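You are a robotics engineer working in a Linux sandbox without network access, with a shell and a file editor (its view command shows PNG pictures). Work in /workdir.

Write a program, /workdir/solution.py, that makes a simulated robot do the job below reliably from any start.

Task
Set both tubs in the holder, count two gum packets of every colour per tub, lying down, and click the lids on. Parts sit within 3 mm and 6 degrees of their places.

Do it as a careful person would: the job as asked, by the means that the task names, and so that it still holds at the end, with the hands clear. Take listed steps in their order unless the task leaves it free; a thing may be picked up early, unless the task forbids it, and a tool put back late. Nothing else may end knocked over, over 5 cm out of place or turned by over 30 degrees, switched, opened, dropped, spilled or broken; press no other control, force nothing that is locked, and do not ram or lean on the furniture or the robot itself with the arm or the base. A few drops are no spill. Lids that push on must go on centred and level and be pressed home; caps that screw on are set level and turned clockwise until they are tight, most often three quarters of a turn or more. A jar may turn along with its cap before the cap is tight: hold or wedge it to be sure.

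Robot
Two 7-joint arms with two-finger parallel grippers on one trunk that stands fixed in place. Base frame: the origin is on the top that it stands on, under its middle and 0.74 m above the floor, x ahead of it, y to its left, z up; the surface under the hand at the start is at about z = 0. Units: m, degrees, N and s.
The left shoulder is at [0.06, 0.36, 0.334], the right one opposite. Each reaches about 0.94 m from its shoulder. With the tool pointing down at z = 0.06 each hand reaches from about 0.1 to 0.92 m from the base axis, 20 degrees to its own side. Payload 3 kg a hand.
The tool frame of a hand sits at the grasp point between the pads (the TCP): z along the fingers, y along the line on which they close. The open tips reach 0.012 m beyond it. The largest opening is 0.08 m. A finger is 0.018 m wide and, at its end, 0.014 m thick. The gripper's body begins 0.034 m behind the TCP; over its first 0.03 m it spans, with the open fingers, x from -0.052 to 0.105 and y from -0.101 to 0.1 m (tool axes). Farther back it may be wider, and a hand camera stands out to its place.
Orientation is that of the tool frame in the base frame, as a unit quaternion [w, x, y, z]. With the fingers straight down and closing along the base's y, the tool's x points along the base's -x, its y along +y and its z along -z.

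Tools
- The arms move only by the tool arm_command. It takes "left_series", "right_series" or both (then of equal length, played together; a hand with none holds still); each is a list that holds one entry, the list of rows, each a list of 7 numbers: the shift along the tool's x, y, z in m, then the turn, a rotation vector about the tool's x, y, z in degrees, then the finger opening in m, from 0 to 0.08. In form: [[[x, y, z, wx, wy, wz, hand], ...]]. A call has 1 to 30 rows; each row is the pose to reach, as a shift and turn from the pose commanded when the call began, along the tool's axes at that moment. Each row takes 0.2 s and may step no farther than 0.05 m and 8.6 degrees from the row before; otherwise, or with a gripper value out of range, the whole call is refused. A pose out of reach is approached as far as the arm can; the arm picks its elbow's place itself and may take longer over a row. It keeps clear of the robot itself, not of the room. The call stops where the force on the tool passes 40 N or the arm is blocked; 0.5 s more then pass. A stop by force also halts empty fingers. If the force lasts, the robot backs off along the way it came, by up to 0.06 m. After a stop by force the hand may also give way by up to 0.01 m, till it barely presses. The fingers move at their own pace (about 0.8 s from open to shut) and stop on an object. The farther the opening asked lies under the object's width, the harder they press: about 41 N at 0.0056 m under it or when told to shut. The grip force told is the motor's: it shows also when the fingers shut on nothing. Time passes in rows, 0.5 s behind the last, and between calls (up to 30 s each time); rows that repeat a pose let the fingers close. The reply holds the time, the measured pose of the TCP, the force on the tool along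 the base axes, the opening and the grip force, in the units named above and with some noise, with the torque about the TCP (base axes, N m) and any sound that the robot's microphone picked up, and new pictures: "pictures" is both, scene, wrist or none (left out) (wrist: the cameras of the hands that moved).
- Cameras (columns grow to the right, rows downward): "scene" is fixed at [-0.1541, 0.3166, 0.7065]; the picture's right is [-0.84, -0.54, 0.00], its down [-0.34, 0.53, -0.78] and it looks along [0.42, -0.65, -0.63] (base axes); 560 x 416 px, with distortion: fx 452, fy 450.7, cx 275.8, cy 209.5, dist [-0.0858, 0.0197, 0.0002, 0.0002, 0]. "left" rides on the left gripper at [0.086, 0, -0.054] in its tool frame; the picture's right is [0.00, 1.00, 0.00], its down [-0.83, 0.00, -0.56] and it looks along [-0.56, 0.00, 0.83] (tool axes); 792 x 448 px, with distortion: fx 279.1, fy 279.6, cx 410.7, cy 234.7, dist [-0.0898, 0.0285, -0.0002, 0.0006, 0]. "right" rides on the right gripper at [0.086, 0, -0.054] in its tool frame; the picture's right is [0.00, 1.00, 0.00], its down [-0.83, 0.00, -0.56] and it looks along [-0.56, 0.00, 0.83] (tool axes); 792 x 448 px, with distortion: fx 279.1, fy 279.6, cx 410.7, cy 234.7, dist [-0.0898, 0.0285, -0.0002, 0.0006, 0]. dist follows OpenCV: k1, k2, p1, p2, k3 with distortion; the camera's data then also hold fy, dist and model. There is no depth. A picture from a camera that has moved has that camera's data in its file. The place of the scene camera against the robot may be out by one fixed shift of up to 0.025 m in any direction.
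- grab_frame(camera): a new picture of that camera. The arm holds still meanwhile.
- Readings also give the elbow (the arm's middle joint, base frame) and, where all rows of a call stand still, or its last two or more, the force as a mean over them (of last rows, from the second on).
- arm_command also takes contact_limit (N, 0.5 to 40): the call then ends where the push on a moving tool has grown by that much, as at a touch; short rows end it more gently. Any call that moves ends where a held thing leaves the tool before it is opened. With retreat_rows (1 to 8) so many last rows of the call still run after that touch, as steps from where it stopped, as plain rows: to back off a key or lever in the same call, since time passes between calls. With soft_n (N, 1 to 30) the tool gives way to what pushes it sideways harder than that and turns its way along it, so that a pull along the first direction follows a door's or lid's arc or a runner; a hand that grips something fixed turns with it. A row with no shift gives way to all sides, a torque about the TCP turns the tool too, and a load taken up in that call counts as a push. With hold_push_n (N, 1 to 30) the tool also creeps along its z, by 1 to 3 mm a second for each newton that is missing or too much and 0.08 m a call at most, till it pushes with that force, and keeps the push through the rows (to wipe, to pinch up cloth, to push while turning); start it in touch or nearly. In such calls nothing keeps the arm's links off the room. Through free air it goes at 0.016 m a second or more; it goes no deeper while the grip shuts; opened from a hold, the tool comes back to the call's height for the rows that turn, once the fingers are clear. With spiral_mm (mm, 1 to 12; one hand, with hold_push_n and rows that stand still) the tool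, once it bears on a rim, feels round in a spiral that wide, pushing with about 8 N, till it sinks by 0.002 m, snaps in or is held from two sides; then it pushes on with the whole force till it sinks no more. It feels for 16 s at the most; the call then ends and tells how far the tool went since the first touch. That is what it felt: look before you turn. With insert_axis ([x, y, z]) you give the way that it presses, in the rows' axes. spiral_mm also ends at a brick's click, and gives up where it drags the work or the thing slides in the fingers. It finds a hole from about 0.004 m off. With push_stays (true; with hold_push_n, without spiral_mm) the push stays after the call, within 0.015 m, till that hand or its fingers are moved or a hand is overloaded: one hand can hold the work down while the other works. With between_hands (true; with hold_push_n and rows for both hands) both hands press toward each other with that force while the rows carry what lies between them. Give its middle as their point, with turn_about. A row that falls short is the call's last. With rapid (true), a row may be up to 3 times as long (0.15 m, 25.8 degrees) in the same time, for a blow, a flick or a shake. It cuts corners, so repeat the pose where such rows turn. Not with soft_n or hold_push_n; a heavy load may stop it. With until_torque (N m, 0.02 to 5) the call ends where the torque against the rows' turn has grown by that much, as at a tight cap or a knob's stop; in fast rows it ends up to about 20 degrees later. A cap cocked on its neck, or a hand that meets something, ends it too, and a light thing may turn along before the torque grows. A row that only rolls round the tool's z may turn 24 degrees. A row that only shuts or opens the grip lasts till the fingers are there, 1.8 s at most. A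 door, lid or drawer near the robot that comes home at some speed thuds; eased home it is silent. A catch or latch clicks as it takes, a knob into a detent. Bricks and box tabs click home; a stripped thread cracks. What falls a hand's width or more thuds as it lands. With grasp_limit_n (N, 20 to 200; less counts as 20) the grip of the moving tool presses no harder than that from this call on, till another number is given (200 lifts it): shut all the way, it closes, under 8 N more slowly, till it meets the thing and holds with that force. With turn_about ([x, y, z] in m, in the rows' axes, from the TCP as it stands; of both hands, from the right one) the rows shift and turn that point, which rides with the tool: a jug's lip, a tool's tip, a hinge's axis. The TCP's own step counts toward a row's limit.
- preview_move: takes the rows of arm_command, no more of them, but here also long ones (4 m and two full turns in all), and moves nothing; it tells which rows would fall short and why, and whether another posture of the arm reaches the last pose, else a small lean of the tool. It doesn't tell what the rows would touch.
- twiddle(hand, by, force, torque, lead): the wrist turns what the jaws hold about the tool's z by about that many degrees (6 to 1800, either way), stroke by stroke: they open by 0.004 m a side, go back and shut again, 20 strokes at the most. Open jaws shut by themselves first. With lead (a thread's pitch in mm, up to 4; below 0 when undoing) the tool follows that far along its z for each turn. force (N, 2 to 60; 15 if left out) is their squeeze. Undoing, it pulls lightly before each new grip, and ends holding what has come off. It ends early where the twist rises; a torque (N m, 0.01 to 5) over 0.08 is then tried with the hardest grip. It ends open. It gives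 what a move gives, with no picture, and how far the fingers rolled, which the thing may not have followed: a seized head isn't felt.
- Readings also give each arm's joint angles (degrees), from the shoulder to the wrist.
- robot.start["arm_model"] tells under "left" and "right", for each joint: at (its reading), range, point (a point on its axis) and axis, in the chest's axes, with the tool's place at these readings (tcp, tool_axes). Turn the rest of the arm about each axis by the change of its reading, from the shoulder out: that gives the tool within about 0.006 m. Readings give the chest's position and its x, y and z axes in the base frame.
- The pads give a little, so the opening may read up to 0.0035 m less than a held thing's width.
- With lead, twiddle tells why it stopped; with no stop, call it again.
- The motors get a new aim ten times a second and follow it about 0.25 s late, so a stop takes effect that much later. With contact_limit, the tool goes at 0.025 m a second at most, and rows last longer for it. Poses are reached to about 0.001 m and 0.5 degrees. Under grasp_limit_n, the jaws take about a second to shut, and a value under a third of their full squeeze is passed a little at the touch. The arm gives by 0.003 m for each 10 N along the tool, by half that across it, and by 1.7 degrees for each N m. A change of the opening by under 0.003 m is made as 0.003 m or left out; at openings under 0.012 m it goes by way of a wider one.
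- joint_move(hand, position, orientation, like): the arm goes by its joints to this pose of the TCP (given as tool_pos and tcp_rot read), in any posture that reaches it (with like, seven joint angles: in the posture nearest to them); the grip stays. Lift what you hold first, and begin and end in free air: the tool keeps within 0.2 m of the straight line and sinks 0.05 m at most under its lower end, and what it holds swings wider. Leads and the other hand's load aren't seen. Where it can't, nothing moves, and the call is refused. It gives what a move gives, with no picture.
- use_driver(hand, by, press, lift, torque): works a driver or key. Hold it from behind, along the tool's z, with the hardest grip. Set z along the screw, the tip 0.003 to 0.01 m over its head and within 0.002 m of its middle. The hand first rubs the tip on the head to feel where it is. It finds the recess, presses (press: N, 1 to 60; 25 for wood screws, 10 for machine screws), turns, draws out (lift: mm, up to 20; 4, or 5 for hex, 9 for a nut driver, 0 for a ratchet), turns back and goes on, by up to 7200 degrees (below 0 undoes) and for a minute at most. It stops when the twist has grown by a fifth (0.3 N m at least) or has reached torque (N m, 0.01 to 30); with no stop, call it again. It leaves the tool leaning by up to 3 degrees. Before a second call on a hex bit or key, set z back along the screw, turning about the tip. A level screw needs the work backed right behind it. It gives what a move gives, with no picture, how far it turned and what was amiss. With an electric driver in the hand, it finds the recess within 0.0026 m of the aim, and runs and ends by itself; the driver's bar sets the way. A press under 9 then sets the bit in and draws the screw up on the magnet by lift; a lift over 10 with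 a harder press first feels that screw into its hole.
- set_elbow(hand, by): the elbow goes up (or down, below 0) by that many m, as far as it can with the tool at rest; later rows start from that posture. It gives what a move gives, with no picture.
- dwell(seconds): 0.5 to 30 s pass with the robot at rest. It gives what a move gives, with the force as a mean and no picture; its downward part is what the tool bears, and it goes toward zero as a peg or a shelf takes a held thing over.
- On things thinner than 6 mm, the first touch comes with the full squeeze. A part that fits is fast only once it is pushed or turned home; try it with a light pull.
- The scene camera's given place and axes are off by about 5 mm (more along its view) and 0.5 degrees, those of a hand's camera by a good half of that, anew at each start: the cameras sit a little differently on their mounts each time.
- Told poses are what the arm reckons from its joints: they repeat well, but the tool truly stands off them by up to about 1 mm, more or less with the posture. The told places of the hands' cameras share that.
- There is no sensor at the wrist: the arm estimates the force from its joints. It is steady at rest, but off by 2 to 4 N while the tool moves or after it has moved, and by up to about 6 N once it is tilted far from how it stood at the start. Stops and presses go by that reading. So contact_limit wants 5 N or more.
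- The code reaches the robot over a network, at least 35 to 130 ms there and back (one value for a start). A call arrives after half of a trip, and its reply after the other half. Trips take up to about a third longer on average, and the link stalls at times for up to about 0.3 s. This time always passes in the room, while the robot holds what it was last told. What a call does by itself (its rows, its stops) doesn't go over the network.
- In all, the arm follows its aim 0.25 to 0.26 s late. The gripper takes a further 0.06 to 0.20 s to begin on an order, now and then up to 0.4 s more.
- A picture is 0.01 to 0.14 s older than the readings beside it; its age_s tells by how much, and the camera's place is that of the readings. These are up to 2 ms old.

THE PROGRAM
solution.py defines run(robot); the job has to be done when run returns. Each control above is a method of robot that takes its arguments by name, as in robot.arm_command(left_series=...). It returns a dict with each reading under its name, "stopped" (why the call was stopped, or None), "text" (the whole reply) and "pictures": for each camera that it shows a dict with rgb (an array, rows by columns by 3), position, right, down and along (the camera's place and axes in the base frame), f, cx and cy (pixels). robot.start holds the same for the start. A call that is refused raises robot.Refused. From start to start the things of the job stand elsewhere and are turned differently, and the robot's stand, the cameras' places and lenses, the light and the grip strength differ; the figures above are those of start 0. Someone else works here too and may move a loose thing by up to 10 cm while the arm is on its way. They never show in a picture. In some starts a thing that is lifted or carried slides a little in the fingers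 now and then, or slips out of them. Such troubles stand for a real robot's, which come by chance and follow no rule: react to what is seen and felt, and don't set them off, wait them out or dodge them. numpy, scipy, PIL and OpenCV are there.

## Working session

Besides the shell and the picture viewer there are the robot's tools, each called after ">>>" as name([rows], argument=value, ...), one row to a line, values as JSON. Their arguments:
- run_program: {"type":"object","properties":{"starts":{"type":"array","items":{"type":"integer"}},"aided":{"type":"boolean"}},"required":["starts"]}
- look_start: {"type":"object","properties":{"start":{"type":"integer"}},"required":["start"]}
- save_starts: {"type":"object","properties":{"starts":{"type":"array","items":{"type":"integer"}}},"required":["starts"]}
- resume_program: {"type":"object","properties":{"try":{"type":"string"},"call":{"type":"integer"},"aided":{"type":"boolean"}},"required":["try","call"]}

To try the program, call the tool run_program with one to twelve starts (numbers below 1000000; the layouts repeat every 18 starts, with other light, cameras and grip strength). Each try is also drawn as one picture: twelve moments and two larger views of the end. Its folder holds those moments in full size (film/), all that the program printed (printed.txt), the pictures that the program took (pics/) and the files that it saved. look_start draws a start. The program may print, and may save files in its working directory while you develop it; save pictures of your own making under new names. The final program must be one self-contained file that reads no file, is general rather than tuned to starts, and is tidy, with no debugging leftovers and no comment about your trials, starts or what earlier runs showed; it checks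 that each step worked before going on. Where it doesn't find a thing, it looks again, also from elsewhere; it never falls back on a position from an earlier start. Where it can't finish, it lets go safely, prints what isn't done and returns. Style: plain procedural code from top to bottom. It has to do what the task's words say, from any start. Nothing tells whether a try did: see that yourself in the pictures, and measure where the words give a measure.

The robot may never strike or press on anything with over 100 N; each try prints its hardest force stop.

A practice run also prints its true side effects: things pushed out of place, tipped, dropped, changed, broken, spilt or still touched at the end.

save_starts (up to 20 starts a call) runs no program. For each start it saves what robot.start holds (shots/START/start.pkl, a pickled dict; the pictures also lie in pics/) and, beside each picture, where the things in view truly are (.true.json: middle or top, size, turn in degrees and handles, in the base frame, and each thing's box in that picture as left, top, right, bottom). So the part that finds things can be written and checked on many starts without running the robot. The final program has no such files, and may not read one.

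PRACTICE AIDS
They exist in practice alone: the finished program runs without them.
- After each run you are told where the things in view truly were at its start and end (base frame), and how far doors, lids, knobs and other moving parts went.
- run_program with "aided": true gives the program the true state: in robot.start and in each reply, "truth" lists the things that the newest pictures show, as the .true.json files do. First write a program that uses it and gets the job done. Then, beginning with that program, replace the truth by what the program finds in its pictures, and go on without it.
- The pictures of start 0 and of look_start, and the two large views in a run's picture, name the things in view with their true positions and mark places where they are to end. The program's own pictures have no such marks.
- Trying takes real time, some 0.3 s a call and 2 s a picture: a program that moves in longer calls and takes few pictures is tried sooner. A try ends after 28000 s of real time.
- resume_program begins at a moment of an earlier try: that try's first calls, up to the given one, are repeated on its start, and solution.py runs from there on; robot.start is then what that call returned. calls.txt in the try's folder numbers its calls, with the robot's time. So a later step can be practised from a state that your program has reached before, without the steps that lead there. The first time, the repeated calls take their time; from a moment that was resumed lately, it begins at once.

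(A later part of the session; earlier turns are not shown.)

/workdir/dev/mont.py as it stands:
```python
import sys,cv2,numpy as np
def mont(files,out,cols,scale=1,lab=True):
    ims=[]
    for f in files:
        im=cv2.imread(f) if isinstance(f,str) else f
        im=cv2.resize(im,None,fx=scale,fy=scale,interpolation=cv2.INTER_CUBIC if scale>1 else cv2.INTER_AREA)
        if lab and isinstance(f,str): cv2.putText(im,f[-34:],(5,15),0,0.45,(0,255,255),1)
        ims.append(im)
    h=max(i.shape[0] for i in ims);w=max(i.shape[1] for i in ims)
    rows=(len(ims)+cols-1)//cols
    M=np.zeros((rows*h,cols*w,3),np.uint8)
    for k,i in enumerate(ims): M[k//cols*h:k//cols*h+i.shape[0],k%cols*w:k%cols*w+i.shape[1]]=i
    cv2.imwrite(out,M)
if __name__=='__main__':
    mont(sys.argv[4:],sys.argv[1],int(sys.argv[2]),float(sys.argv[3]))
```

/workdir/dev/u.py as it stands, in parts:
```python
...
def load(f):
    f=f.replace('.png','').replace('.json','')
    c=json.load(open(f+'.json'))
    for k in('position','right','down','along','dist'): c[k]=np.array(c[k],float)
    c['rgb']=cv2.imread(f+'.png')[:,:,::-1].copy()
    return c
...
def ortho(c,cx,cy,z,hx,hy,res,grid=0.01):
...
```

>>> run_program(starts=[9,10,11,12,13,14,15,16,17])

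```text
start 9: the program ran to its end; ended at 14 s after 12 calls; force stops 0; side effects: none; picture: runs/005_start9/film.png
truly, at the start (base frame, m): clear gum tub middle [0.466, -0.131, 0.033], turned 139.0 degrees; thick gum packet middle [0.291, -0.319, 0.019], turned 0.0 degrees; thick gum packet middle [0.291, -0.365, 0.019], turned 0.0 degrees; thick gum packet middle [0.224, 0.108, 0.019], turned -9.0 degrees; thick gum packet middle [0.315, 0.187, 0.019], turned -9.0 degrees; thick gum packet middle [0.308, 0.141, 0.019], turned -9.0 degrees; thick gum packet middle [0.301, 0.096, 0.019], turned -9.0 degrees; thick gum packet middle [0.245, 0.244, 0.019], turned -9.0 degrees; thick gum packet middle [0.238, 0.198, 0.019], turned -9.0 degrees; clear gum tub middle [0.188, -0.539, 0.033], turned 164.0 degrees; thick gum packet middle [0.291, -0.457, 0.019], turned 0.0 degrees; thick gum packet middle [0.369, -0.457, 0.019], turned 0.0 degrees; thick gum packet middle [0.369, -0.319, 0.019], turned 0.0 degrees; thick gum packet middle [0.369, -0.365, 0.019], turned 0.0 degrees; thick gum packet middle [0.291, -0.411, 0.019], turned 0.0 degrees; thick gum packet middle [0.369, -0.411, 0.019], turned 0.0 degrees
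truly, at the end (base frame, m): clear gum tub middle [0.466, -0.131, 0.033], turned 139.0 degrees; thick gum packet middle [0.291, -0.319, 0.019], turned 0.0 degrees; thick gum packet middle [0.291, -0.365, 0.019], turned 0.0 degrees; thick gum packet middle [0.224, 0.108, 0.019], turned -9.0 degrees; thick gum packet middle [0.315, 0.187, 0.019], turned -9.0 degrees; thick gum packet middle [0.308, 0.141, 0.019], turned -9.0 degrees; thick gum packet middle [0.301, 0.096, 0.019], turned -9.0 degrees; thick gum packet middle [0.245, 0.244, 0.019], turned -9.0 degrees; thick gum packet middle [0.238, 0.198, 0.019], turned -9.0 degrees; clear gum tub middle [0.188, -0.539, 0.033], turned 164.0 degrees; thick gum packet middle [0.291, -0.457, 0.019], turned 0.0 degrees; thick gum packet middle [0.369, -0.457, 0.019], turned 0.0 degrees; thick gum packet middle [0.369, -0.319, 0.019], turned 0.0 degrees; thick gum packet middle [0.369, -0.365, 0.019], turned 0.0 degrees; thick gum packet middle [0.291, -0.411, 0.019], turned 0.0 degrees; thick gum packet middle [0.369, -0.411, 0.019], turned 0.0 degrees

start 10: the program ran to its end; ended at 15 s after 12 calls; force stops 0; side effects: none; picture: runs/005_start10/film.png
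truly, at the start (base frame, m): clear gum tub middle [0.482, 0.265, 0.033], turned 39.0 degrees; thick gum packet middle [0.208, -0.293, 0.019], turned -7.0 degrees; thick gum packet middle [0.202, -0.338, 0.019], turned -7.0 degrees; thick gum packet middle [0.28, 0.017, 0.019], turned 25.0 degrees; thick gum packet middle [0.312, 0.133, 0.019], turned 25.0 degrees; thick gum packet middle [0.332, 0.091, 0.019], turned 25.0 degrees; thick gum packet middle [0.351, 0.049, 0.019], turned 25.0 degrees; thick gum packet middle [0.222, 0.142, 0.019], turned 25.0 degrees; thick gum packet middle [0.242, 0.1, 0.019], turned 25.0 degrees; clear gum tub middle [0.432, -0.248, 0.033], turned 5.0 degrees; thick gum packet middle [0.192, -0.43, 0.019], turned -7.0 degrees; thick gum packet middle [0.269, -0.439, 0.019], turned -7.0 degrees; thick gum packet middle [0.285, -0.302, 0.019], turned -7.0 degrees; thick gum packet middle [0.28, -0.347, 0.019], turned -7.0 degrees; thick gum packet middle [0.197, -0.384, 0.019], turned -7.0 degrees; thick gum packet middle [0.275, -0.393, 0.019], turned -7.0 degrees
truly, at the end (base frame, m): clear gum tub middle [0.482, 0.265, 0.033], turned 39.0 degrees; thick gum packet middle [0.208, -0.293, 0.019], turned -7.0 degrees; thick gum packet middle [0.202, -0.338, 0.019], turned -7.0 degrees; thick gum packet middle [0.28, 0.017, 0.019], turned 25.0 degrees; thick gum packet middle [0.312, 0.133, 0.019], turned 25.0 degrees; thick gum packet middle [0.332, 0.091, 0.019], turned 25.0 degrees; thick gum packet middle [0.351, 0.049, 0.019], turned 25.0 degrees; thick gum packet middle [0.222, 0.142, 0.019], turned 25.0 degrees; thick gum packet middle [0.242, 0.1, 0.019], turned 25.0 degrees; clear gum tub middle [0.432, -0.248,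 0.033], turned 5.0 degrees; thick gum packet middle [0.192, -0.43, 0.019], turned -7.0 degrees; thick gum packet middle [0.269, -0.439, 0.019], turned -7.0 degrees; thick gum packet middle [0.285, -0.302, 0.019], turned -7.0 degrees; thick gum packet middle [0.28, -0.347, 0.019], turned -7.0 degrees; thick gum packet middle [0.197, -0.384, 0.019], turned -7.0 degrees; thick gum packet middle [0.275, -0.393, 0.019], turned -7.0 degrees

start 11: the program ran to its end; ended at 13 s after 12 calls; force stops 0; side effects: none; picture: runs/005_start11/film.png
truly, at the start (base frame, m): clear gum tub middle [0.403, 0.188, 0.033], turned 33.0 degrees; thick gum packet middle [0.268, -0.247, 0.019], turned -7.0 degrees; thick gum packet middle [0.263, -0.293, 0.019], turned -7.0 degrees; thick gum packet middle [0.17, 0.142, 0.019], turned -8.0 degrees; thick gum packet middle [0.261, 0.222, 0.019], turned -8.0 degrees; thick gum packet middle [0.254, 0.176, 0.019], turned -8.0 degrees; thick gum packet middle [0.248, 0.131, 0.019], turned -8.0 degrees; thick gum packet middle [0.191, 0.279, 0.019], turned -8.0 degrees; thick gum packet middle [0.184, 0.233, 0.019], turned -8.0 degrees; clear gum tub middle [0.194, -0.029, 0.033], turned 40.0 degrees; thick gum packet middle [0.252, -0.384, 0.019], turned -7.0 degrees; thick gum packet middle [0.329, -0.394, 0.019], turned -7.0 degrees; thick gum packet middle [0.346, -0.257, 0.019], turned -7.0 degrees; thick gum packet middle [0.34, -0.303, 0.019], turned -7.0 degrees; thick gum packet middle [0.257, -0.339, 0.019], turned -7.0 degrees; thick gum packet middle [0.335, -0.348, 0.019], turned -7.0 degrees
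truly, at the end (base frame, m): clear gum tub middle [0.403, 0.188, 0.033], turned 33.0 degrees; thick gum packet middle [0.268, -0.247, 0.019], turned -7.0 degrees; thick gum packet middle [0.263, -0.293, 0.019], turned -7.0 degrees; thick gum packet middle [0.17, 0.142, 0.019], turned -8.0 degrees; thick gum packet middle [0.261, 0.222, 0.019], turned -8.0 degrees; thick gum packet middle [0.254, 0.176, 0.019], turned -8.0 degrees; thick gum packet middle [0.248, 0.131, 0.019], turned -8.0 degrees; thick gum packet middle [0.191, 0.279, 0.019], turned -8.0 degrees; thick gum packet middle [0.184, 0.233, 0.019], turned -8.0 degrees; clear gum tub middle [0.194, -0.029, 0.033], turned 40.0 degrees; thick gum packet middle [0.252, -0.384, 0.019], turned -7.0 degrees; thick gum packet middle [0.329, -0.394, 0.019], turned -7.0 degrees; thick gum packet middle [0.346, -0.257, 0.019], turned -7.0 degrees; thick gum packet middle [0.34, -0.303, 0.019], turned -7.0 degrees; thick gum packet middle [0.257, -0.339, 0.019], turned -7.0 degrees; thick gum packet middle [0.335, -0.348, 0.019], turned -7.0 degrees

start 12: the program ran to its end; ended at 14 s after 12 calls; force stops 0; side effects: none; picture: runs/005_start12/film.png
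truly, at the start (base frame, m): clear gum tub middle [0.45, -0.022, 0.033], turned -76.0 degrees; thick gum packet middle [0.189, -0.291, 0.019], turned -1.0 degrees; thick gum packet middle [0.189, -0.337, 0.019], turned -1.0 degrees; thick gum packet middle [0.235, 0.061, 0.019], turned 27.0 degrees; thick gum packet middle [0.262, 0.178, 0.019], turned 27.0 degrees; thick gum packet middle [0.283, 0.137, 0.019], turned 27.0 degrees; thick gum packet middle [0.304, 0.096, 0.019], turned 27.0 degrees; thick gum packet middle [0.171, 0.183, 0.019], turned 27.0 degrees; thick gum packet middle [0.192, 0.142, 0.019], turned 27.0 degrees; clear gum tub middle [0.469, -0.159, 0.033], turned 72.0 degrees; thick gum packet middle [0.187, -0.429, 0.019], turned -1.0 degrees; thick gum packet middle [0.265, -0.431, 0.019], turned -1.0 degrees; thick gum packet middle [0.267, -0.293, 0.019], turned -1.0 degrees; thick gum packet middle [0.267, -0.339, 0.019], turned -1.0 degrees; thick gum packet middle [0.188, -0.383, 0.019], turned -1.0 degrees; thick gum packet middle [0.266, -0.385, 0.019], turned -1.0 degrees
truly, at the end (base frame, m): clear gum tub middle [0.45, -0.022, 0.033], turned -76.0 degrees; thick gum packet middle [0.189, -0.291, 0.019], turned -1.0 degrees; thick gum packet middle [0.189, -0.337, 0.019], turned -1.0 degrees; thick gum packet middle [0.235, 0.061, 0.019], turned 27.0 degrees; thick gum packet middle [0.262, 0.178, 0.019], turned 27.0 degrees; thick gum packet middle [0.283, 0.137, 0.019], turned 27.0 degrees; thick gum packet middle [0.304, 0.096, 0.019], turned 27.0 degrees; thick gum packet middle [0.171, 0.183, 0.019], turned 27.0 degrees; thick gum packet middle [0.192, 0.142, 0.019], turned 27.0 degrees; clear gum tub middle [0.469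, -0.159, 0.033], turned 72.0 degrees; thick gum packet middle [0.187, -0.429, 0.019], turned -1.0 degrees; thick gum packet middle [0.265, -0.431, 0.019], turned -1.0 degrees; thick gum packet middle [0.267, -0.293, 0.019], turned -1.0 degrees; thick gum packet middle [0.267, -0.339, 0.019], turned -1.0 degrees; thick gum packet middle [0.188, -0.383, 0.019], turned -1.0 degrees; thick gum packet middle [0.266, -0.385, 0.019], turned -1.0 degrees

start 13: the program ran to its end; ended at 18 s after 12 calls; force stops 0; side effects: none; picture: runs/005_start13/film.png
truly, at the start (base frame, m): clear gum tub middle [0.397, -0.191, 0.033], turned 92.0 degrees; thick gum packet middle [0.205, -0.413, 0.019], turned -20.0 degrees; thick gum packet middle [0.189, -0.456, 0.019], turned -20.0 degrees; thick gum packet middle [0.275, -0.022, 0.019], turned 37.0 degrees; thick gum packet middle [0.281, 0.099, 0.019], turned 37.0 degrees; thick gum packet middle [0.309, 0.062, 0.019], turned 37.0 degrees; thick gum packet middle [0.337, 0.026, 0.019], turned 37.0 degrees; thick gum packet middle [0.192, 0.088, 0.019], turned 37.0 degrees; thick gum packet middle [0.22, 0.051, 0.019], turned 37.0 degrees; clear gum tub middle [0.155, -0.193, 0.033], turned -91.0 degrees; thick gum packet middle [0.158, -0.543, 0.019], turned -20.0 degrees; thick gum packet middle [0.232, -0.569, 0.019], turned -20.0 degrees; thick gum packet middle [0.278, -0.439, 0.019], turned -20.0 degrees; thick gum packet middle [0.263, -0.483, 0.019], turned -20.0 degrees; thick gum packet middle [0.174, -0.499, 0.019], turned -20.0 degrees; thick gum packet middle [0.247, -0.526, 0.019], turned -20.0 degrees
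truly, at the end (base frame, m): clear gum tub middle [0.397, -0.191, 0.033], turned 92.0 degrees; thick gum packet middle [0.205, -0.413, 0.019], turned -20.0 degrees; thick gum packet middle [0.189, -0.456, 0.019], turned -20.0 degrees; thick gum packet middle [0.275, -0.022, 0.019], turned 37.0 degrees; thick gum packet middle [0.281, 0.099, 0.019], turned 37.0 degrees; thick gum packet middle [0.309, 0.062, 0.019], turned 37.0 degrees; thick gum packet middle [0.337, 0.026, 0.019], turned 37.0 degrees; thick gum packet middle [0.192, 0.088, 0.019], turned 37.0 degrees; thick gum packet middle [0.22, 0.051, 0.019], turned 37.0 degrees; clear gum tub middle [0.155, -0.193, 0.033], turned -91.0 degrees; thick gum packet middle [0.158, -0.543, 0.019], turned -20.0 degrees; thick gum packet middle [0.232, -0.569, 0.019], turned -20.0 degrees; thick gum packet middle [0.278, -0.439, 0.019], turned -20.0 degrees; thick gum packet middle [0.263, -0.483, 0.019], turned -20.0 degrees; thick gum packet middle [0.174, -0.499, 0.019], turned -20.0 degrees; thick gum packet middle [0.247, -0.526, 0.019], turned -20.0 degrees

start 14: the program ran to its end; ended at 13 s after 12 calls; force stops 0; side effects: none; picture: runs/005_start14/film.png
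truly, at the start (base frame, m): clear gum tub middle [0.42, 0.092, 0.033], turned 30.0 degrees; thick gum packet middle [0.25, -0.317, 0.019], turned 0.0 degrees; thick gum packet middle [0.25, -0.363, 0.019], turned 0.0 degrees; thick gum packet middle [0.241, 0.109, 0.019], turned 0.0 degrees; thick gum packet middle [0.319, 0.201, 0.019], turned 0.0 degrees; thick gum packet middle [0.319, 0.155, 0.019], turned 0.0 degrees; thick gum packet middle [0.319, 0.109, 0.019], turned 0.0 degrees; thick gum packet middle [0.241, 0.247, 0.019], turned 0.0 degrees; thick gum packet middle [0.241, 0.201, 0.019], turned 0.0 degrees; clear gum tub middle [0.37, -0.106, 0.033], turned -156.0 degrees; thick gum packet middle [0.251, -0.455, 0.019], turned 0.0 degrees; thick gum packet middle [0.329, -0.455, 0.019], turned 0.0 degrees; thick gum packet middle [0.328, -0.317, 0.019], turned 0.0 degrees; thick gum packet middle [0.328, -0.363, 0.019], turned 0.0 degrees; thick gum packet middle [0.251, -0.409, 0.019], turned 0.0 degrees; thick gum packet middle [0.329, -0.409, 0.019], turned 0.0 degrees
truly, at the end (base frame, m): clear gum tub middle [0.42, 0.092, 0.033], turned 30.0 degrees; thick gum packet middle [0.25, -0.317, 0.019], turned 0.0 degrees; thick gum packet middle [0.25, -0.363, 0.019], turned 0.0 degrees; thick gum packet middle [0.241, 0.109, 0.019], turned 0.0 degrees; thick gum packet middle [0.319, 0.201, 0.019], turned 0.0 degrees; thick gum packet middle [0.319, 0.155, 0.019], turned 0.0 degrees; thick gum packet middle [0.319, 0.109, 0.019], turned 0.0 degrees; thick gum packet middle [0.241, 0.247, 0.019], turned 0.0 degrees; thick gum packet middle [0.241, 0.201, 0.019], turned 0.0 degrees; clear gum tub middle [0.37, -0.106, 0.033], turned -156.0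 degrees; thick gum packet middle [0.251, -0.455, 0.019], turned 0.0 degrees; thick gum packet middle [0.329, -0.455, 0.019], turned 0.0 degrees; thick gum packet middle [0.328, -0.317, 0.019], turned 0.0 degrees; thick gum packet middle [0.328, -0.363, 0.019], turned 0.0 degrees; thick gum packet middle [0.251, -0.409, 0.019], turned 0.0 degrees; thick gum packet middle [0.329, -0.409, 0.019], turned 0.0 degrees

start 15: the program ran to its end; ended at 13 s after 12 calls; force stops 0; side effects: none; picture: runs/005_start15/film.png
truly, at the start (base frame, m): clear gum tub middle [0.363, -0.13, 0.033], turned 8.0 degrees; thick gum packet middle [0.264, -0.286, 0.019], turned -32.0 degrees; thick gum packet middle [0.239, -0.325, 0.019], turned -32.0 degrees; thick gum packet middle [0.154, 0.117, 0.019], turned 13.0 degrees; thick gum packet middle [0.209, 0.224, 0.019], turned 13.0 degrees; thick gum packet middle [0.22, 0.179, 0.019], turned 13.0 degrees; thick gum packet middle [0.23, 0.134, 0.019], turned 13.0 degrees; thick gum packet middle [0.123, 0.251, 0.019], turned 13.0 degrees; thick gum packet middle [0.133, 0.206, 0.019], turned 13.0 degrees; clear gum tub middle [0.13, -0.123, 0.033], turned 1.0 degrees; thick gum packet middle [0.191, -0.404, 0.019], turned -32.0 degrees; thick gum packet middle [0.258, -0.444, 0.019], turned -32.0 degrees; thick gum packet middle [0.33, -0.327, 0.019], turned -32.0 degrees; thick gum packet middle [0.306, -0.366, 0.019], turned -32.0 degrees; thick gum packet middle [0.215, -0.364, 0.019], turned -32.0 degrees; thick gum packet middle [0.282, -0.405, 0.019], turned -32.0 degrees
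truly, at the end (base frame, m): clear gum tub middle [0.363, -0.13, 0.033], turned 8.0 degrees; thick gum packet middle [0.264, -0.286, 0.019], turned -32.0 degrees; thick gum packet middle [0.239, -0.325, 0.019], turned -32.0 degrees; thick gum packet middle [0.154, 0.117, 0.019], turned 13.0 degrees; thick gum packet middle [0.209, 0.224, 0.019], turned 13.0 degrees; thick gum packet middle [0.22, 0.179, 0.019], turned 13.0 degrees; thick gum packet middle [0.23, 0.134, 0.019], turned 13.0 degrees; thick gum packet middle [0.123, 0.251, 0.019], turned 13.0 degrees; thick gum packet middle [0.133, 0.206, 0.019], turned 13.0 degrees; clear gum tub middle [0.13, -0.123, 0.033], turned 1.0 degrees; thick gum packet middle [0.191, -0.404, 0.019], turned -32.0 degrees; thick gum packet middle [0.258, -0.444, 0.019], turned -32.0 degrees; thick gum packet middle [0.33, -0.327, 0.019], turned -32.0 degrees; thick gum packet middle [0.306, -0.366, 0.019], turned -32.0 degrees; thick gum packet middle [0.215, -0.364, 0.019], turned -32.0 degrees; thick gum packet middle [0.282, -0.405, 0.019], turned -32.0 degrees

start 16: the program ran to its end; ended at 13 s after 12 calls; force stops 0; side effects: none; picture: runs/005_start16/film.png
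truly, at the start (base frame, m): clear gum tub middle [0.335, 0.05, 0.033], turned -150.0 degrees; thick gum packet middle [0.202, -0.238, 0.019], turned 8.0 degrees; thick gum packet middle [0.208, -0.284, 0.019], turned 8.0 degrees; thick gum packet middle [0.103, 0.114, 0.019], turned -3.0 degrees; thick gum packet middle [0.185, 0.202, 0.019], turned -3.0 degrees; thick gum packet middle [0.183, 0.156, 0.019], turned -3.0 degrees; thick gum packet middle [0.181, 0.11, 0.019], turned -3.0 degrees; thick gum packet middle [0.11, 0.252, 0.019], turned -3.0 degrees; thick gum packet middle [0.108, 0.206, 0.019], turned -3.0 degrees; clear gum tub middle [0.347, -0.133, 0.033], turned -131.0 degrees; thick gum packet middle [0.22, -0.375, 0.019], turned 8.0 degrees; thick gum packet middle [0.297, -0.365, 0.019], turned 8.0 degrees; thick gum packet middle [0.279, -0.228, 0.019], turned 8.0 degrees; thick gum packet middle [0.285, -0.274, 0.019], turned 8.0 degrees; thick gum packet middle [0.214, -0.329, 0.019], turned 8.0 degrees; thick gum packet middle [0.291, -0.319, 0.019], turned 8.0 degrees
truly, at the end (base frame, m): clear gum tub middle [0.335, 0.05, 0.033], turned -150.0 degrees; thick gum packet middle [0.202, -0.238, 0.019], turned 8.0 degrees; thick gum packet middle [0.208, -0.284, 0.019], turned 8.0 degrees; thick gum packet middle [0.103, 0.114, 0.019], turned -3.0 degrees; thick gum packet middle [0.185, 0.202, 0.019], turned -3.0 degrees; thick gum packet middle [0.183, 0.156, 0.019], turned -3.0 degrees; thick gum packet middle [0.181, 0.11, 0.019], turned -3.0 degrees; thick gum packet middle [0.11, 0.252, 0.019], turned -3.0 degrees; thick gum packet middle [0.108, 0.206, 0.019], turned -3.0 degrees; clear gum tub middle [0.347, -0.133, 0.033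], turned -131.0 degrees; thick gum packet middle [0.22, -0.375, 0.019], turned 8.0 degrees; thick gum packet middle [0.297, -0.365, 0.019], turned 8.0 degrees; thick gum packet middle [0.279, -0.228, 0.019], turned 8.0 degrees; thick gum packet middle [0.285, -0.274, 0.019], turned 8.0 degrees; thick gum packet middle [0.214, -0.329, 0.019], turned 8.0 degrees; thick gum packet middle [0.291, -0.319, 0.019], turned 8.0 degrees

start 17: the program ran to its end; ended at 13 s after 12 calls; force stops 0; side effects: none; picture: runs/005_start17/film.png
truly, at the start (base frame, m): clear gum tub middle [0.22, 0.062, 0.033], turned -141.0 degrees; thick gum packet middle [0.271, -0.216, 0.019], turned 8.0 degrees; thick gum packet middle [0.277, -0.262, 0.019], turned 8.0 degrees; thick gum packet middle [0.251, 0.214, 0.019], turned -11.0 degrees; thick gum packet middle [0.346, 0.289, 0.019], turned -11.0 degrees; thick gum packet middle [0.337, 0.244, 0.019], turned -11.0 degrees; thick gum packet middle [0.328, 0.199, 0.019], turned -11.0 degrees; thick gum packet middle [0.278, 0.35, 0.019], turned -11.0 degrees; thick gum packet middle [0.269, 0.305, 0.019], turned -11.0 degrees; clear gum tub middle [0.42, 0.092, 0.033], turned -95.0 degrees; thick gum packet middle [0.29, -0.353, 0.019], turned 8.0 degrees; thick gum packet middle [0.367, -0.343, 0.019], turned 8.0 degrees; thick gum packet middle [0.349, -0.206, 0.019], turned 8.0 degrees; thick gum packet middle [0.355, -0.252, 0.019], turned 8.0 degrees; thick gum packet middle [0.283, -0.308, 0.019], turned 8.0 degrees; thick gum packet middle [0.361, -0.297, 0.019], turned 8.0 degrees
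truly, at the end (base frame, m): clear gum tub middle [0.22, 0.062, 0.033], turned -141.0 degrees; thick gum packet middle [0.271, -0.216, 0.019], turned 8.0 degrees; thick gum packet middle [0.277, -0.262, 0.019], turned 8.0 degrees; thick gum packet middle [0.251, 0.214, 0.019], turned -11.0 degrees; thick gum packet middle [0.346, 0.289, 0.019], turned -11.0 degrees; thick gum packet middle [0.337, 0.244, 0.019], turned -11.0 degrees; thick gum packet middle [0.328, 0.199, 0.019], turned -11.0 degrees; thick gum packet middle [0.278, 0.35, 0.019], turned -11.0 degrees; thick gum packet middle [0.269, 0.305, 0.019], turned -11.0 degrees; clear gum tub middle [0.42, 0.092, 0.033], turned -95.0 degrees; thick gum packet middle [0.29, -0.353, 0.019], turned 8.0 degrees; thick gum packet middle [0.367, -0.343, 0.019], turned 8.0 degrees; thick gum packet middle [0.349, -0.206, 0.019], turned 8.0 degrees; thick gum packet middle [0.355, -0.252, 0.019], turned 8.0 degrees; thick gum packet middle [0.283, -0.308, 0.019], turned 8.0 degrees; thick gum packet middle [0.361, -0.297, 0.019], turned 8.0 degrees
```

```bash
cd /workdir; cat >> dev/u.py <<'E'
def survey(i):
    d=glob.glob(f'/workdir/runs/00[45]_start{i}/log.pkl')[0]
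    return [l[1] for l in pickle.load(open(d,'rb'))]
def truth(i):
    return json.load(open(f'/workdir/shots/{i%18}/pics/000_scene.true.json'))['things']
E
python3 -c "
from dev.u import *
ims=[]
for i in range(18):
    V=survey(i)
    os_=[ortho(c,0.34,-0.13,0.012,0.40,0.75,0.0024,grid=0) for c in V]
    ys=-0.13+0.75-np.arange(os_[0].shape[1])*0.0024
    k=np.argmin(abs(ys[:,None]-np.array([c['position'][1] for c in V])),1)
    im=np.stack([os_[k[j]][:,j] for j in range(len(ys))],1).copy()
    cv2.putText(im,str(i),(5,20),0,0.7,(0,0,255),2)
    ims.append(im)
mont(ims[:9],'v/a.png',3);mont(ims[9:],'v/b.png',3)
"
```

```text
(no output)
```

View /workdir/v/a.png

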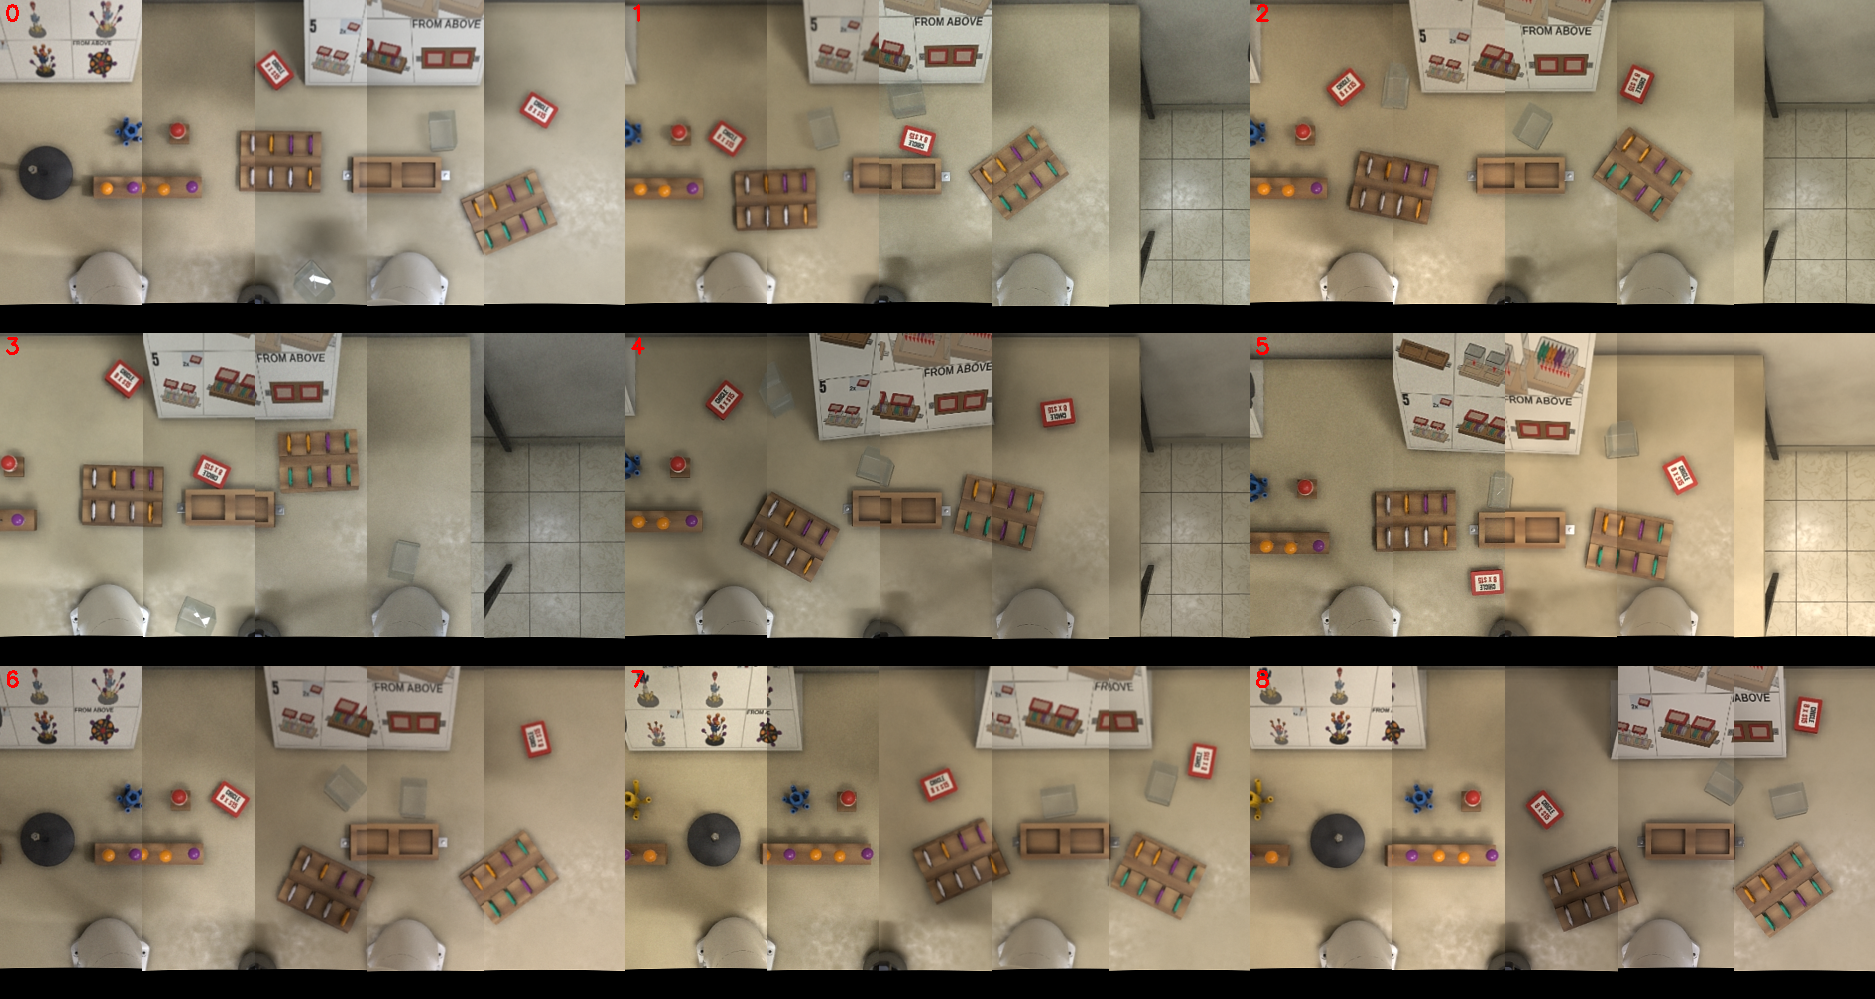

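View /workdir/v/b.png

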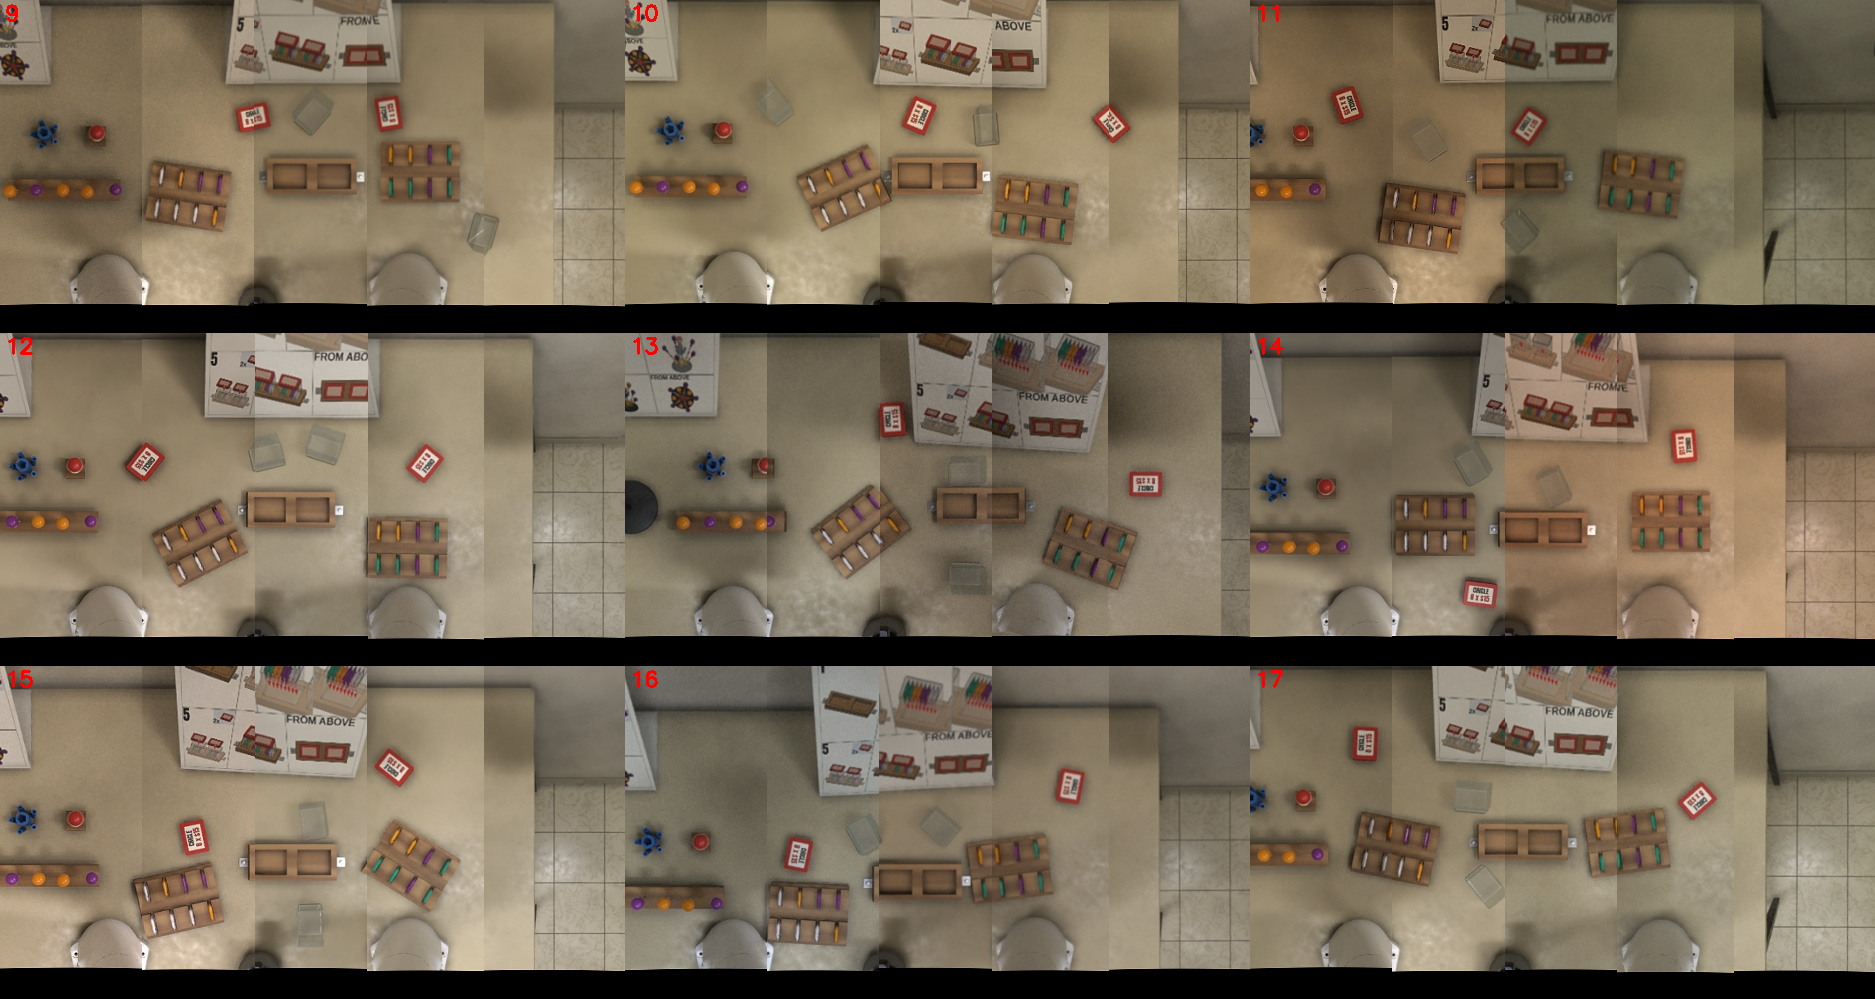

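```bash
cd /workdir; cat > dev/kin.py <<'E'
import numpy as np
from scipy.spatial.transform import Rotation

LINK_A = (0, 0, 0, 0.0825, -0.0825, 0, 0.088)
LINK_D = (0.333, 0, 0.316, 0, 0.384, 0, 0)
LINK_TWIST = (0, -90, 90, 90, -90, 90, 90)
WRIST_TO_TCP = 0.207
ARM_FOOT = {"left": np.array([0.06, 0.36, 0.001]), "right": np.array([0.06, -0.36, 0.001])}
JOINT_SIGN = {"left": np.array([-1, 1, -1, -1, -1, -1, -1]), "right": np.array([1, 1, 1, -1, 1, -1, 1])}
JOINT_ZERO = {"left": np.array([0, 0, 0, 0, 0, 180, -45]), "right": np.array([0, 0, 0, 0, 0, 180, 45])}
JOINT_LOW = np.array([-164, -99, -164, 6, -164, -33, -209])
JOINT_HIGH = np.array([164, 99, 164, 174, 164, 179, 119])

def frame(axis="z", degrees=0.0, shift=(0, 0, 0)):
    a = np.radians(np.asarray(degrees, float))
    T = np.zeros(a.shape + (4, 4)) + np.eye(4)
    i, j = {"x": (1, 2), "y": (2, 0), "z": (0, 1)}[axis]
    T[..., i, i] = T[..., j, j] = np.cos(a)
    T[..., j, i] = np.sin(a)
    T[..., i, j] = -np.sin(a)
    T[..., :3, 3] = shift
    return T

def moved(x=0.0, y=0.0, z=0.0):
    return frame(shift=(x, y, z))

def link_step(k, angle):
    return frame("x", LINK_TWIST[k], (LINK_A[k], 0, 0)) @ frame("z", angle, (0, 0, LINK_D[k]))

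def flange_to_tool(hand):
    return frame("z", 180 - JOINT_ZERO[hand][6], (0, 0, WRIST_TO_TCP))

def link_frames(hand, joints):
    angles = np.atleast_2d(joints) * JOINT_SIGN[hand] + JOINT_ZERO[hand]
    frames = [np.broadcast_to(moved(*ARM_FOOT[hand]), (len(angles), 4, 4))]
    for k in range(7):
        frames.append(frames[-1] @ link_step(k, angles[:, k]))
    frames.append(frames[-1] @ flange_to_tool(hand))
    return frames

def postures(hand, tool, rolls=None):
    """All joint angles that give this tool pose, for a sweep of the last joint."""
    rolls = np.arange(-204.0, 115, 3) if rolls is None else np.atleast_1d(rolls)
    q7 = np.repeat(rolls, 2) * JOINT_SIGN[hand][6] + JOINT_ZERO[hand][6]
    wrist = tool @ np.linalg.inv(flange_to_tool(hand)) @ np.linalg.inv(link_step(6, q7))
    back = ARM_FOOT[hand] + (0, 0, LINK_D[0]) - wrist[:, :3, 3]
    back = np.einsum("nji,nj->ni", wrist[:, :3, :3], back)
    upper, fore, offset = LINK_D[2], LINK_D[4], LINK_A[3]
    a, b = np.hypot(upper, offset), np.hypot(fore, offset)
    with np.errstate(invalid="ignore"):
        inner = np.arccos((a * a + b * b - (back ** 2).sum(1)) / (2 * a * b))
        q4 = inner - np.pi - np.arctan2(offset, upper) - np.arctan2(offset, fore)
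        along = -fore - upper * np.cos(q4) + offset * np.sin(q4)
        across = offset - offset * np.cos(q4) - upper * np.sin(q4)
        spread = np.arccos(along / np.hypot(back[:, 0], back[:, 1]))
    q6 = np.arctan2(back[:, 0], back[:, 1]) + spread * np.tile([1, -1], len(rolls))
    q5 = np.arctan2(back[:, 2] * across, (back[:, 0] * np.cos(q6) - back[:, 1] * np.sin(q6)) * across)
    ok = np.isfinite(q5)
    q4, q5, q6 = np.degrees([q4[ok], q5[ok], q6[ok]])
    R = wrist[ok, :3, :3] @ (link_step(3, q4) @ link_step(4, q5) @ link_step(5, q6))[:, :3, :3].transpose(0, 2, 1)
    found = []
    for s in (1, -1):
        q1, q2, q3 = np.degrees([np.arctan2(s * R[:, 1, 2], s * R[:, 0, 2]), s * np.arccos(np.clip(R[:, 2, 2], -1, 1)),
                                 np.arctan2(s * R[:, 2, 1], -s * R[:, 2, 0])])
        found.append(np.stack([q1, q2, q3, q4, q5, q6, q7[ok]], 1))
    joints = (np.concatenate(found) - JOINT_ZERO[hand]) * JOINT_SIGN[hand]
    middle = (JOINT_LOW + JOINT_HIGH) / 2
    joints = (joints - middle + 180) % 360 - 180 + middle
    return joints[((joints > JOINT_LOW) & (joints < JOINT_HIGH)).all(1)]
E
cat > dev/t_kin.py <<'E'
from kin import *
import pickle,glob,time
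for f in sorted(glob.glob('/workdir/runs/004_start[0-2]/log.pkl')):
    for h,c,p,q,j in pickle.load(open(f,'rb')):
        T=link_frames(h,j)[-1][0]
        R=Rotation.from_quat([*q[1:],q[0]]).as_matrix()
        t=time.time();Q=postures(h,T);t=time.time()-t
        err=np.abs(link_frames(h,Q)[-1]-T).max() if len(Q) else -1
        C=np.eye(4);C[:3,:3]=np.array([c['right'],c['down'],c['along']]).T;C[:3,3]=c['position']
        T2=np.eye(4);T2[:3,:3]=R;T2[:3,3]=p
        M=np.linalg.inv(T2)@C
        print(h,np.round((T[:3,3]-p)*1000,1),np.round(Rotation.from_matrix(T[:3,:3]@R.T).as_rotvec(degrees=True),2),len(Q),'%.1e'%err,np.abs(Q-j).max(1).min().round(1),round(t,4),M[:3,3].round(4),M[:3,2].round(4))
E
cd dev; python3 t_kin.py
```

```text
left [ 0.4 -0.3  0.2] [-0.09 -0.1  -0.02] 106 1.6e-15 0.2 0.0011 [ 0.0852  0.0006 -0.0549] [-0.5615 -0.0011  0.8275]
right [-0.1  0.3  0.2] [-0.08 -0.06  0.06] 95 1.7e-15 0.9 0.0006 [ 0.0869 -0.0004 -0.0548] [-5.612e-01 -7.000e-04  8.277e-01]
right [-0.1  0.   0.3] [ 0.09 -0.01  0.06] 109 1.7e-15 1.4 0.0006 [ 0.0871 -0.0003 -0.0545] [-5.607e-01 -4.000e-04  8.280e-01]
left [-0.2  0.3  0. ] [0.03 0.   0.03] 98 2.2e-15 0.4 0.0006 [ 0.0853  0.0007 -0.0547] [-5.612e-01 -3.000e-04  8.277e-01]
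right [-0.3 -0.2  0.1] [ 0.02 -0.01 -0.05] 87 1.7e-15 0.2 0.0005 [ 0.0869 -0.0008 -0.0547] [-5.611e-01  7.000e-04  8.279e-01]
left [-0.4  0.1 -0.3] [0.02 0.11 0.09] 106 1.9e-15 0.7 0.0007 [ 0.0856 -0.0005 -0.0544] [-5.613e-01 -4.000e-04  8.276e-01]
right [0.  0.1 0. ] [-0.02 -0.01 -0.01] 93 1.7e-15 1.6 0.0006 [ 0.0865  0.001  -0.0549] [-0.5605 -0.0026  0.8282]
right [0.2 0.  0.1] [-0.05  0.    0.11] 108 1.4e-15 0.7 0.0005 [ 0.0866  0.0005 -0.0545] [-0.5633 -0.0017  0.8263]
left [-0.2 -0.4  0.2] [-0.04 -0.13 -0.08] 98 1.6e-15 3.1 0.0005 [ 0.0867 -0.0003 -0.0546] [-0.5668 -0.0051  0.8238]
right [-0.4 -0.8  0.2] [-0.02 -0.14 -0.05] 88 2.1e-15 1.9 0.0005 [ 0.0868  0.0001 -0.0541] [-5.641e-01 -7.000e-04  8.258e-01]
left [-0.3 -0.2 -0.1] [ 0.11  0.11 -0.01] 106 1.8e-15 0.2 0.0006 [ 0.0861 -0.0011 -0.0545] [-0.5616  0.0028  0.8274]
right [-0.1 -0.2 -0.3] [-0.04  0.01  0.05] 93 1.9e-15 0.8 0.0006 [ 0.086   0.     -0.0552] [-0.5611  0.0038  0.8278]
right [-0.1 -0.   0.1] [0.01 0.01 0.07] 108 1.6e-15 2.5 0.0005 [ 0.0863  0.0006 -0.0545] [-5.630e-01  1.000e-04  8.265e-01]
left [-0.3 -0.  -0.2] [ 0.01 -0.09 -0.05] 98 2.2e-15 2.5 0.0005 [ 0.0862 -0.0007 -0.0542] [-5.647e-01 -2.000e-04  8.253e-01]
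right [ 0.1 -0.1  0.4] [-0.01  0.   -0.05] 87 1.7e-15 5.4 0.0005 [ 0.0863  0.0007 -0.0548] [-5.645e-01 -6.000e-04  8.254e-01]
```

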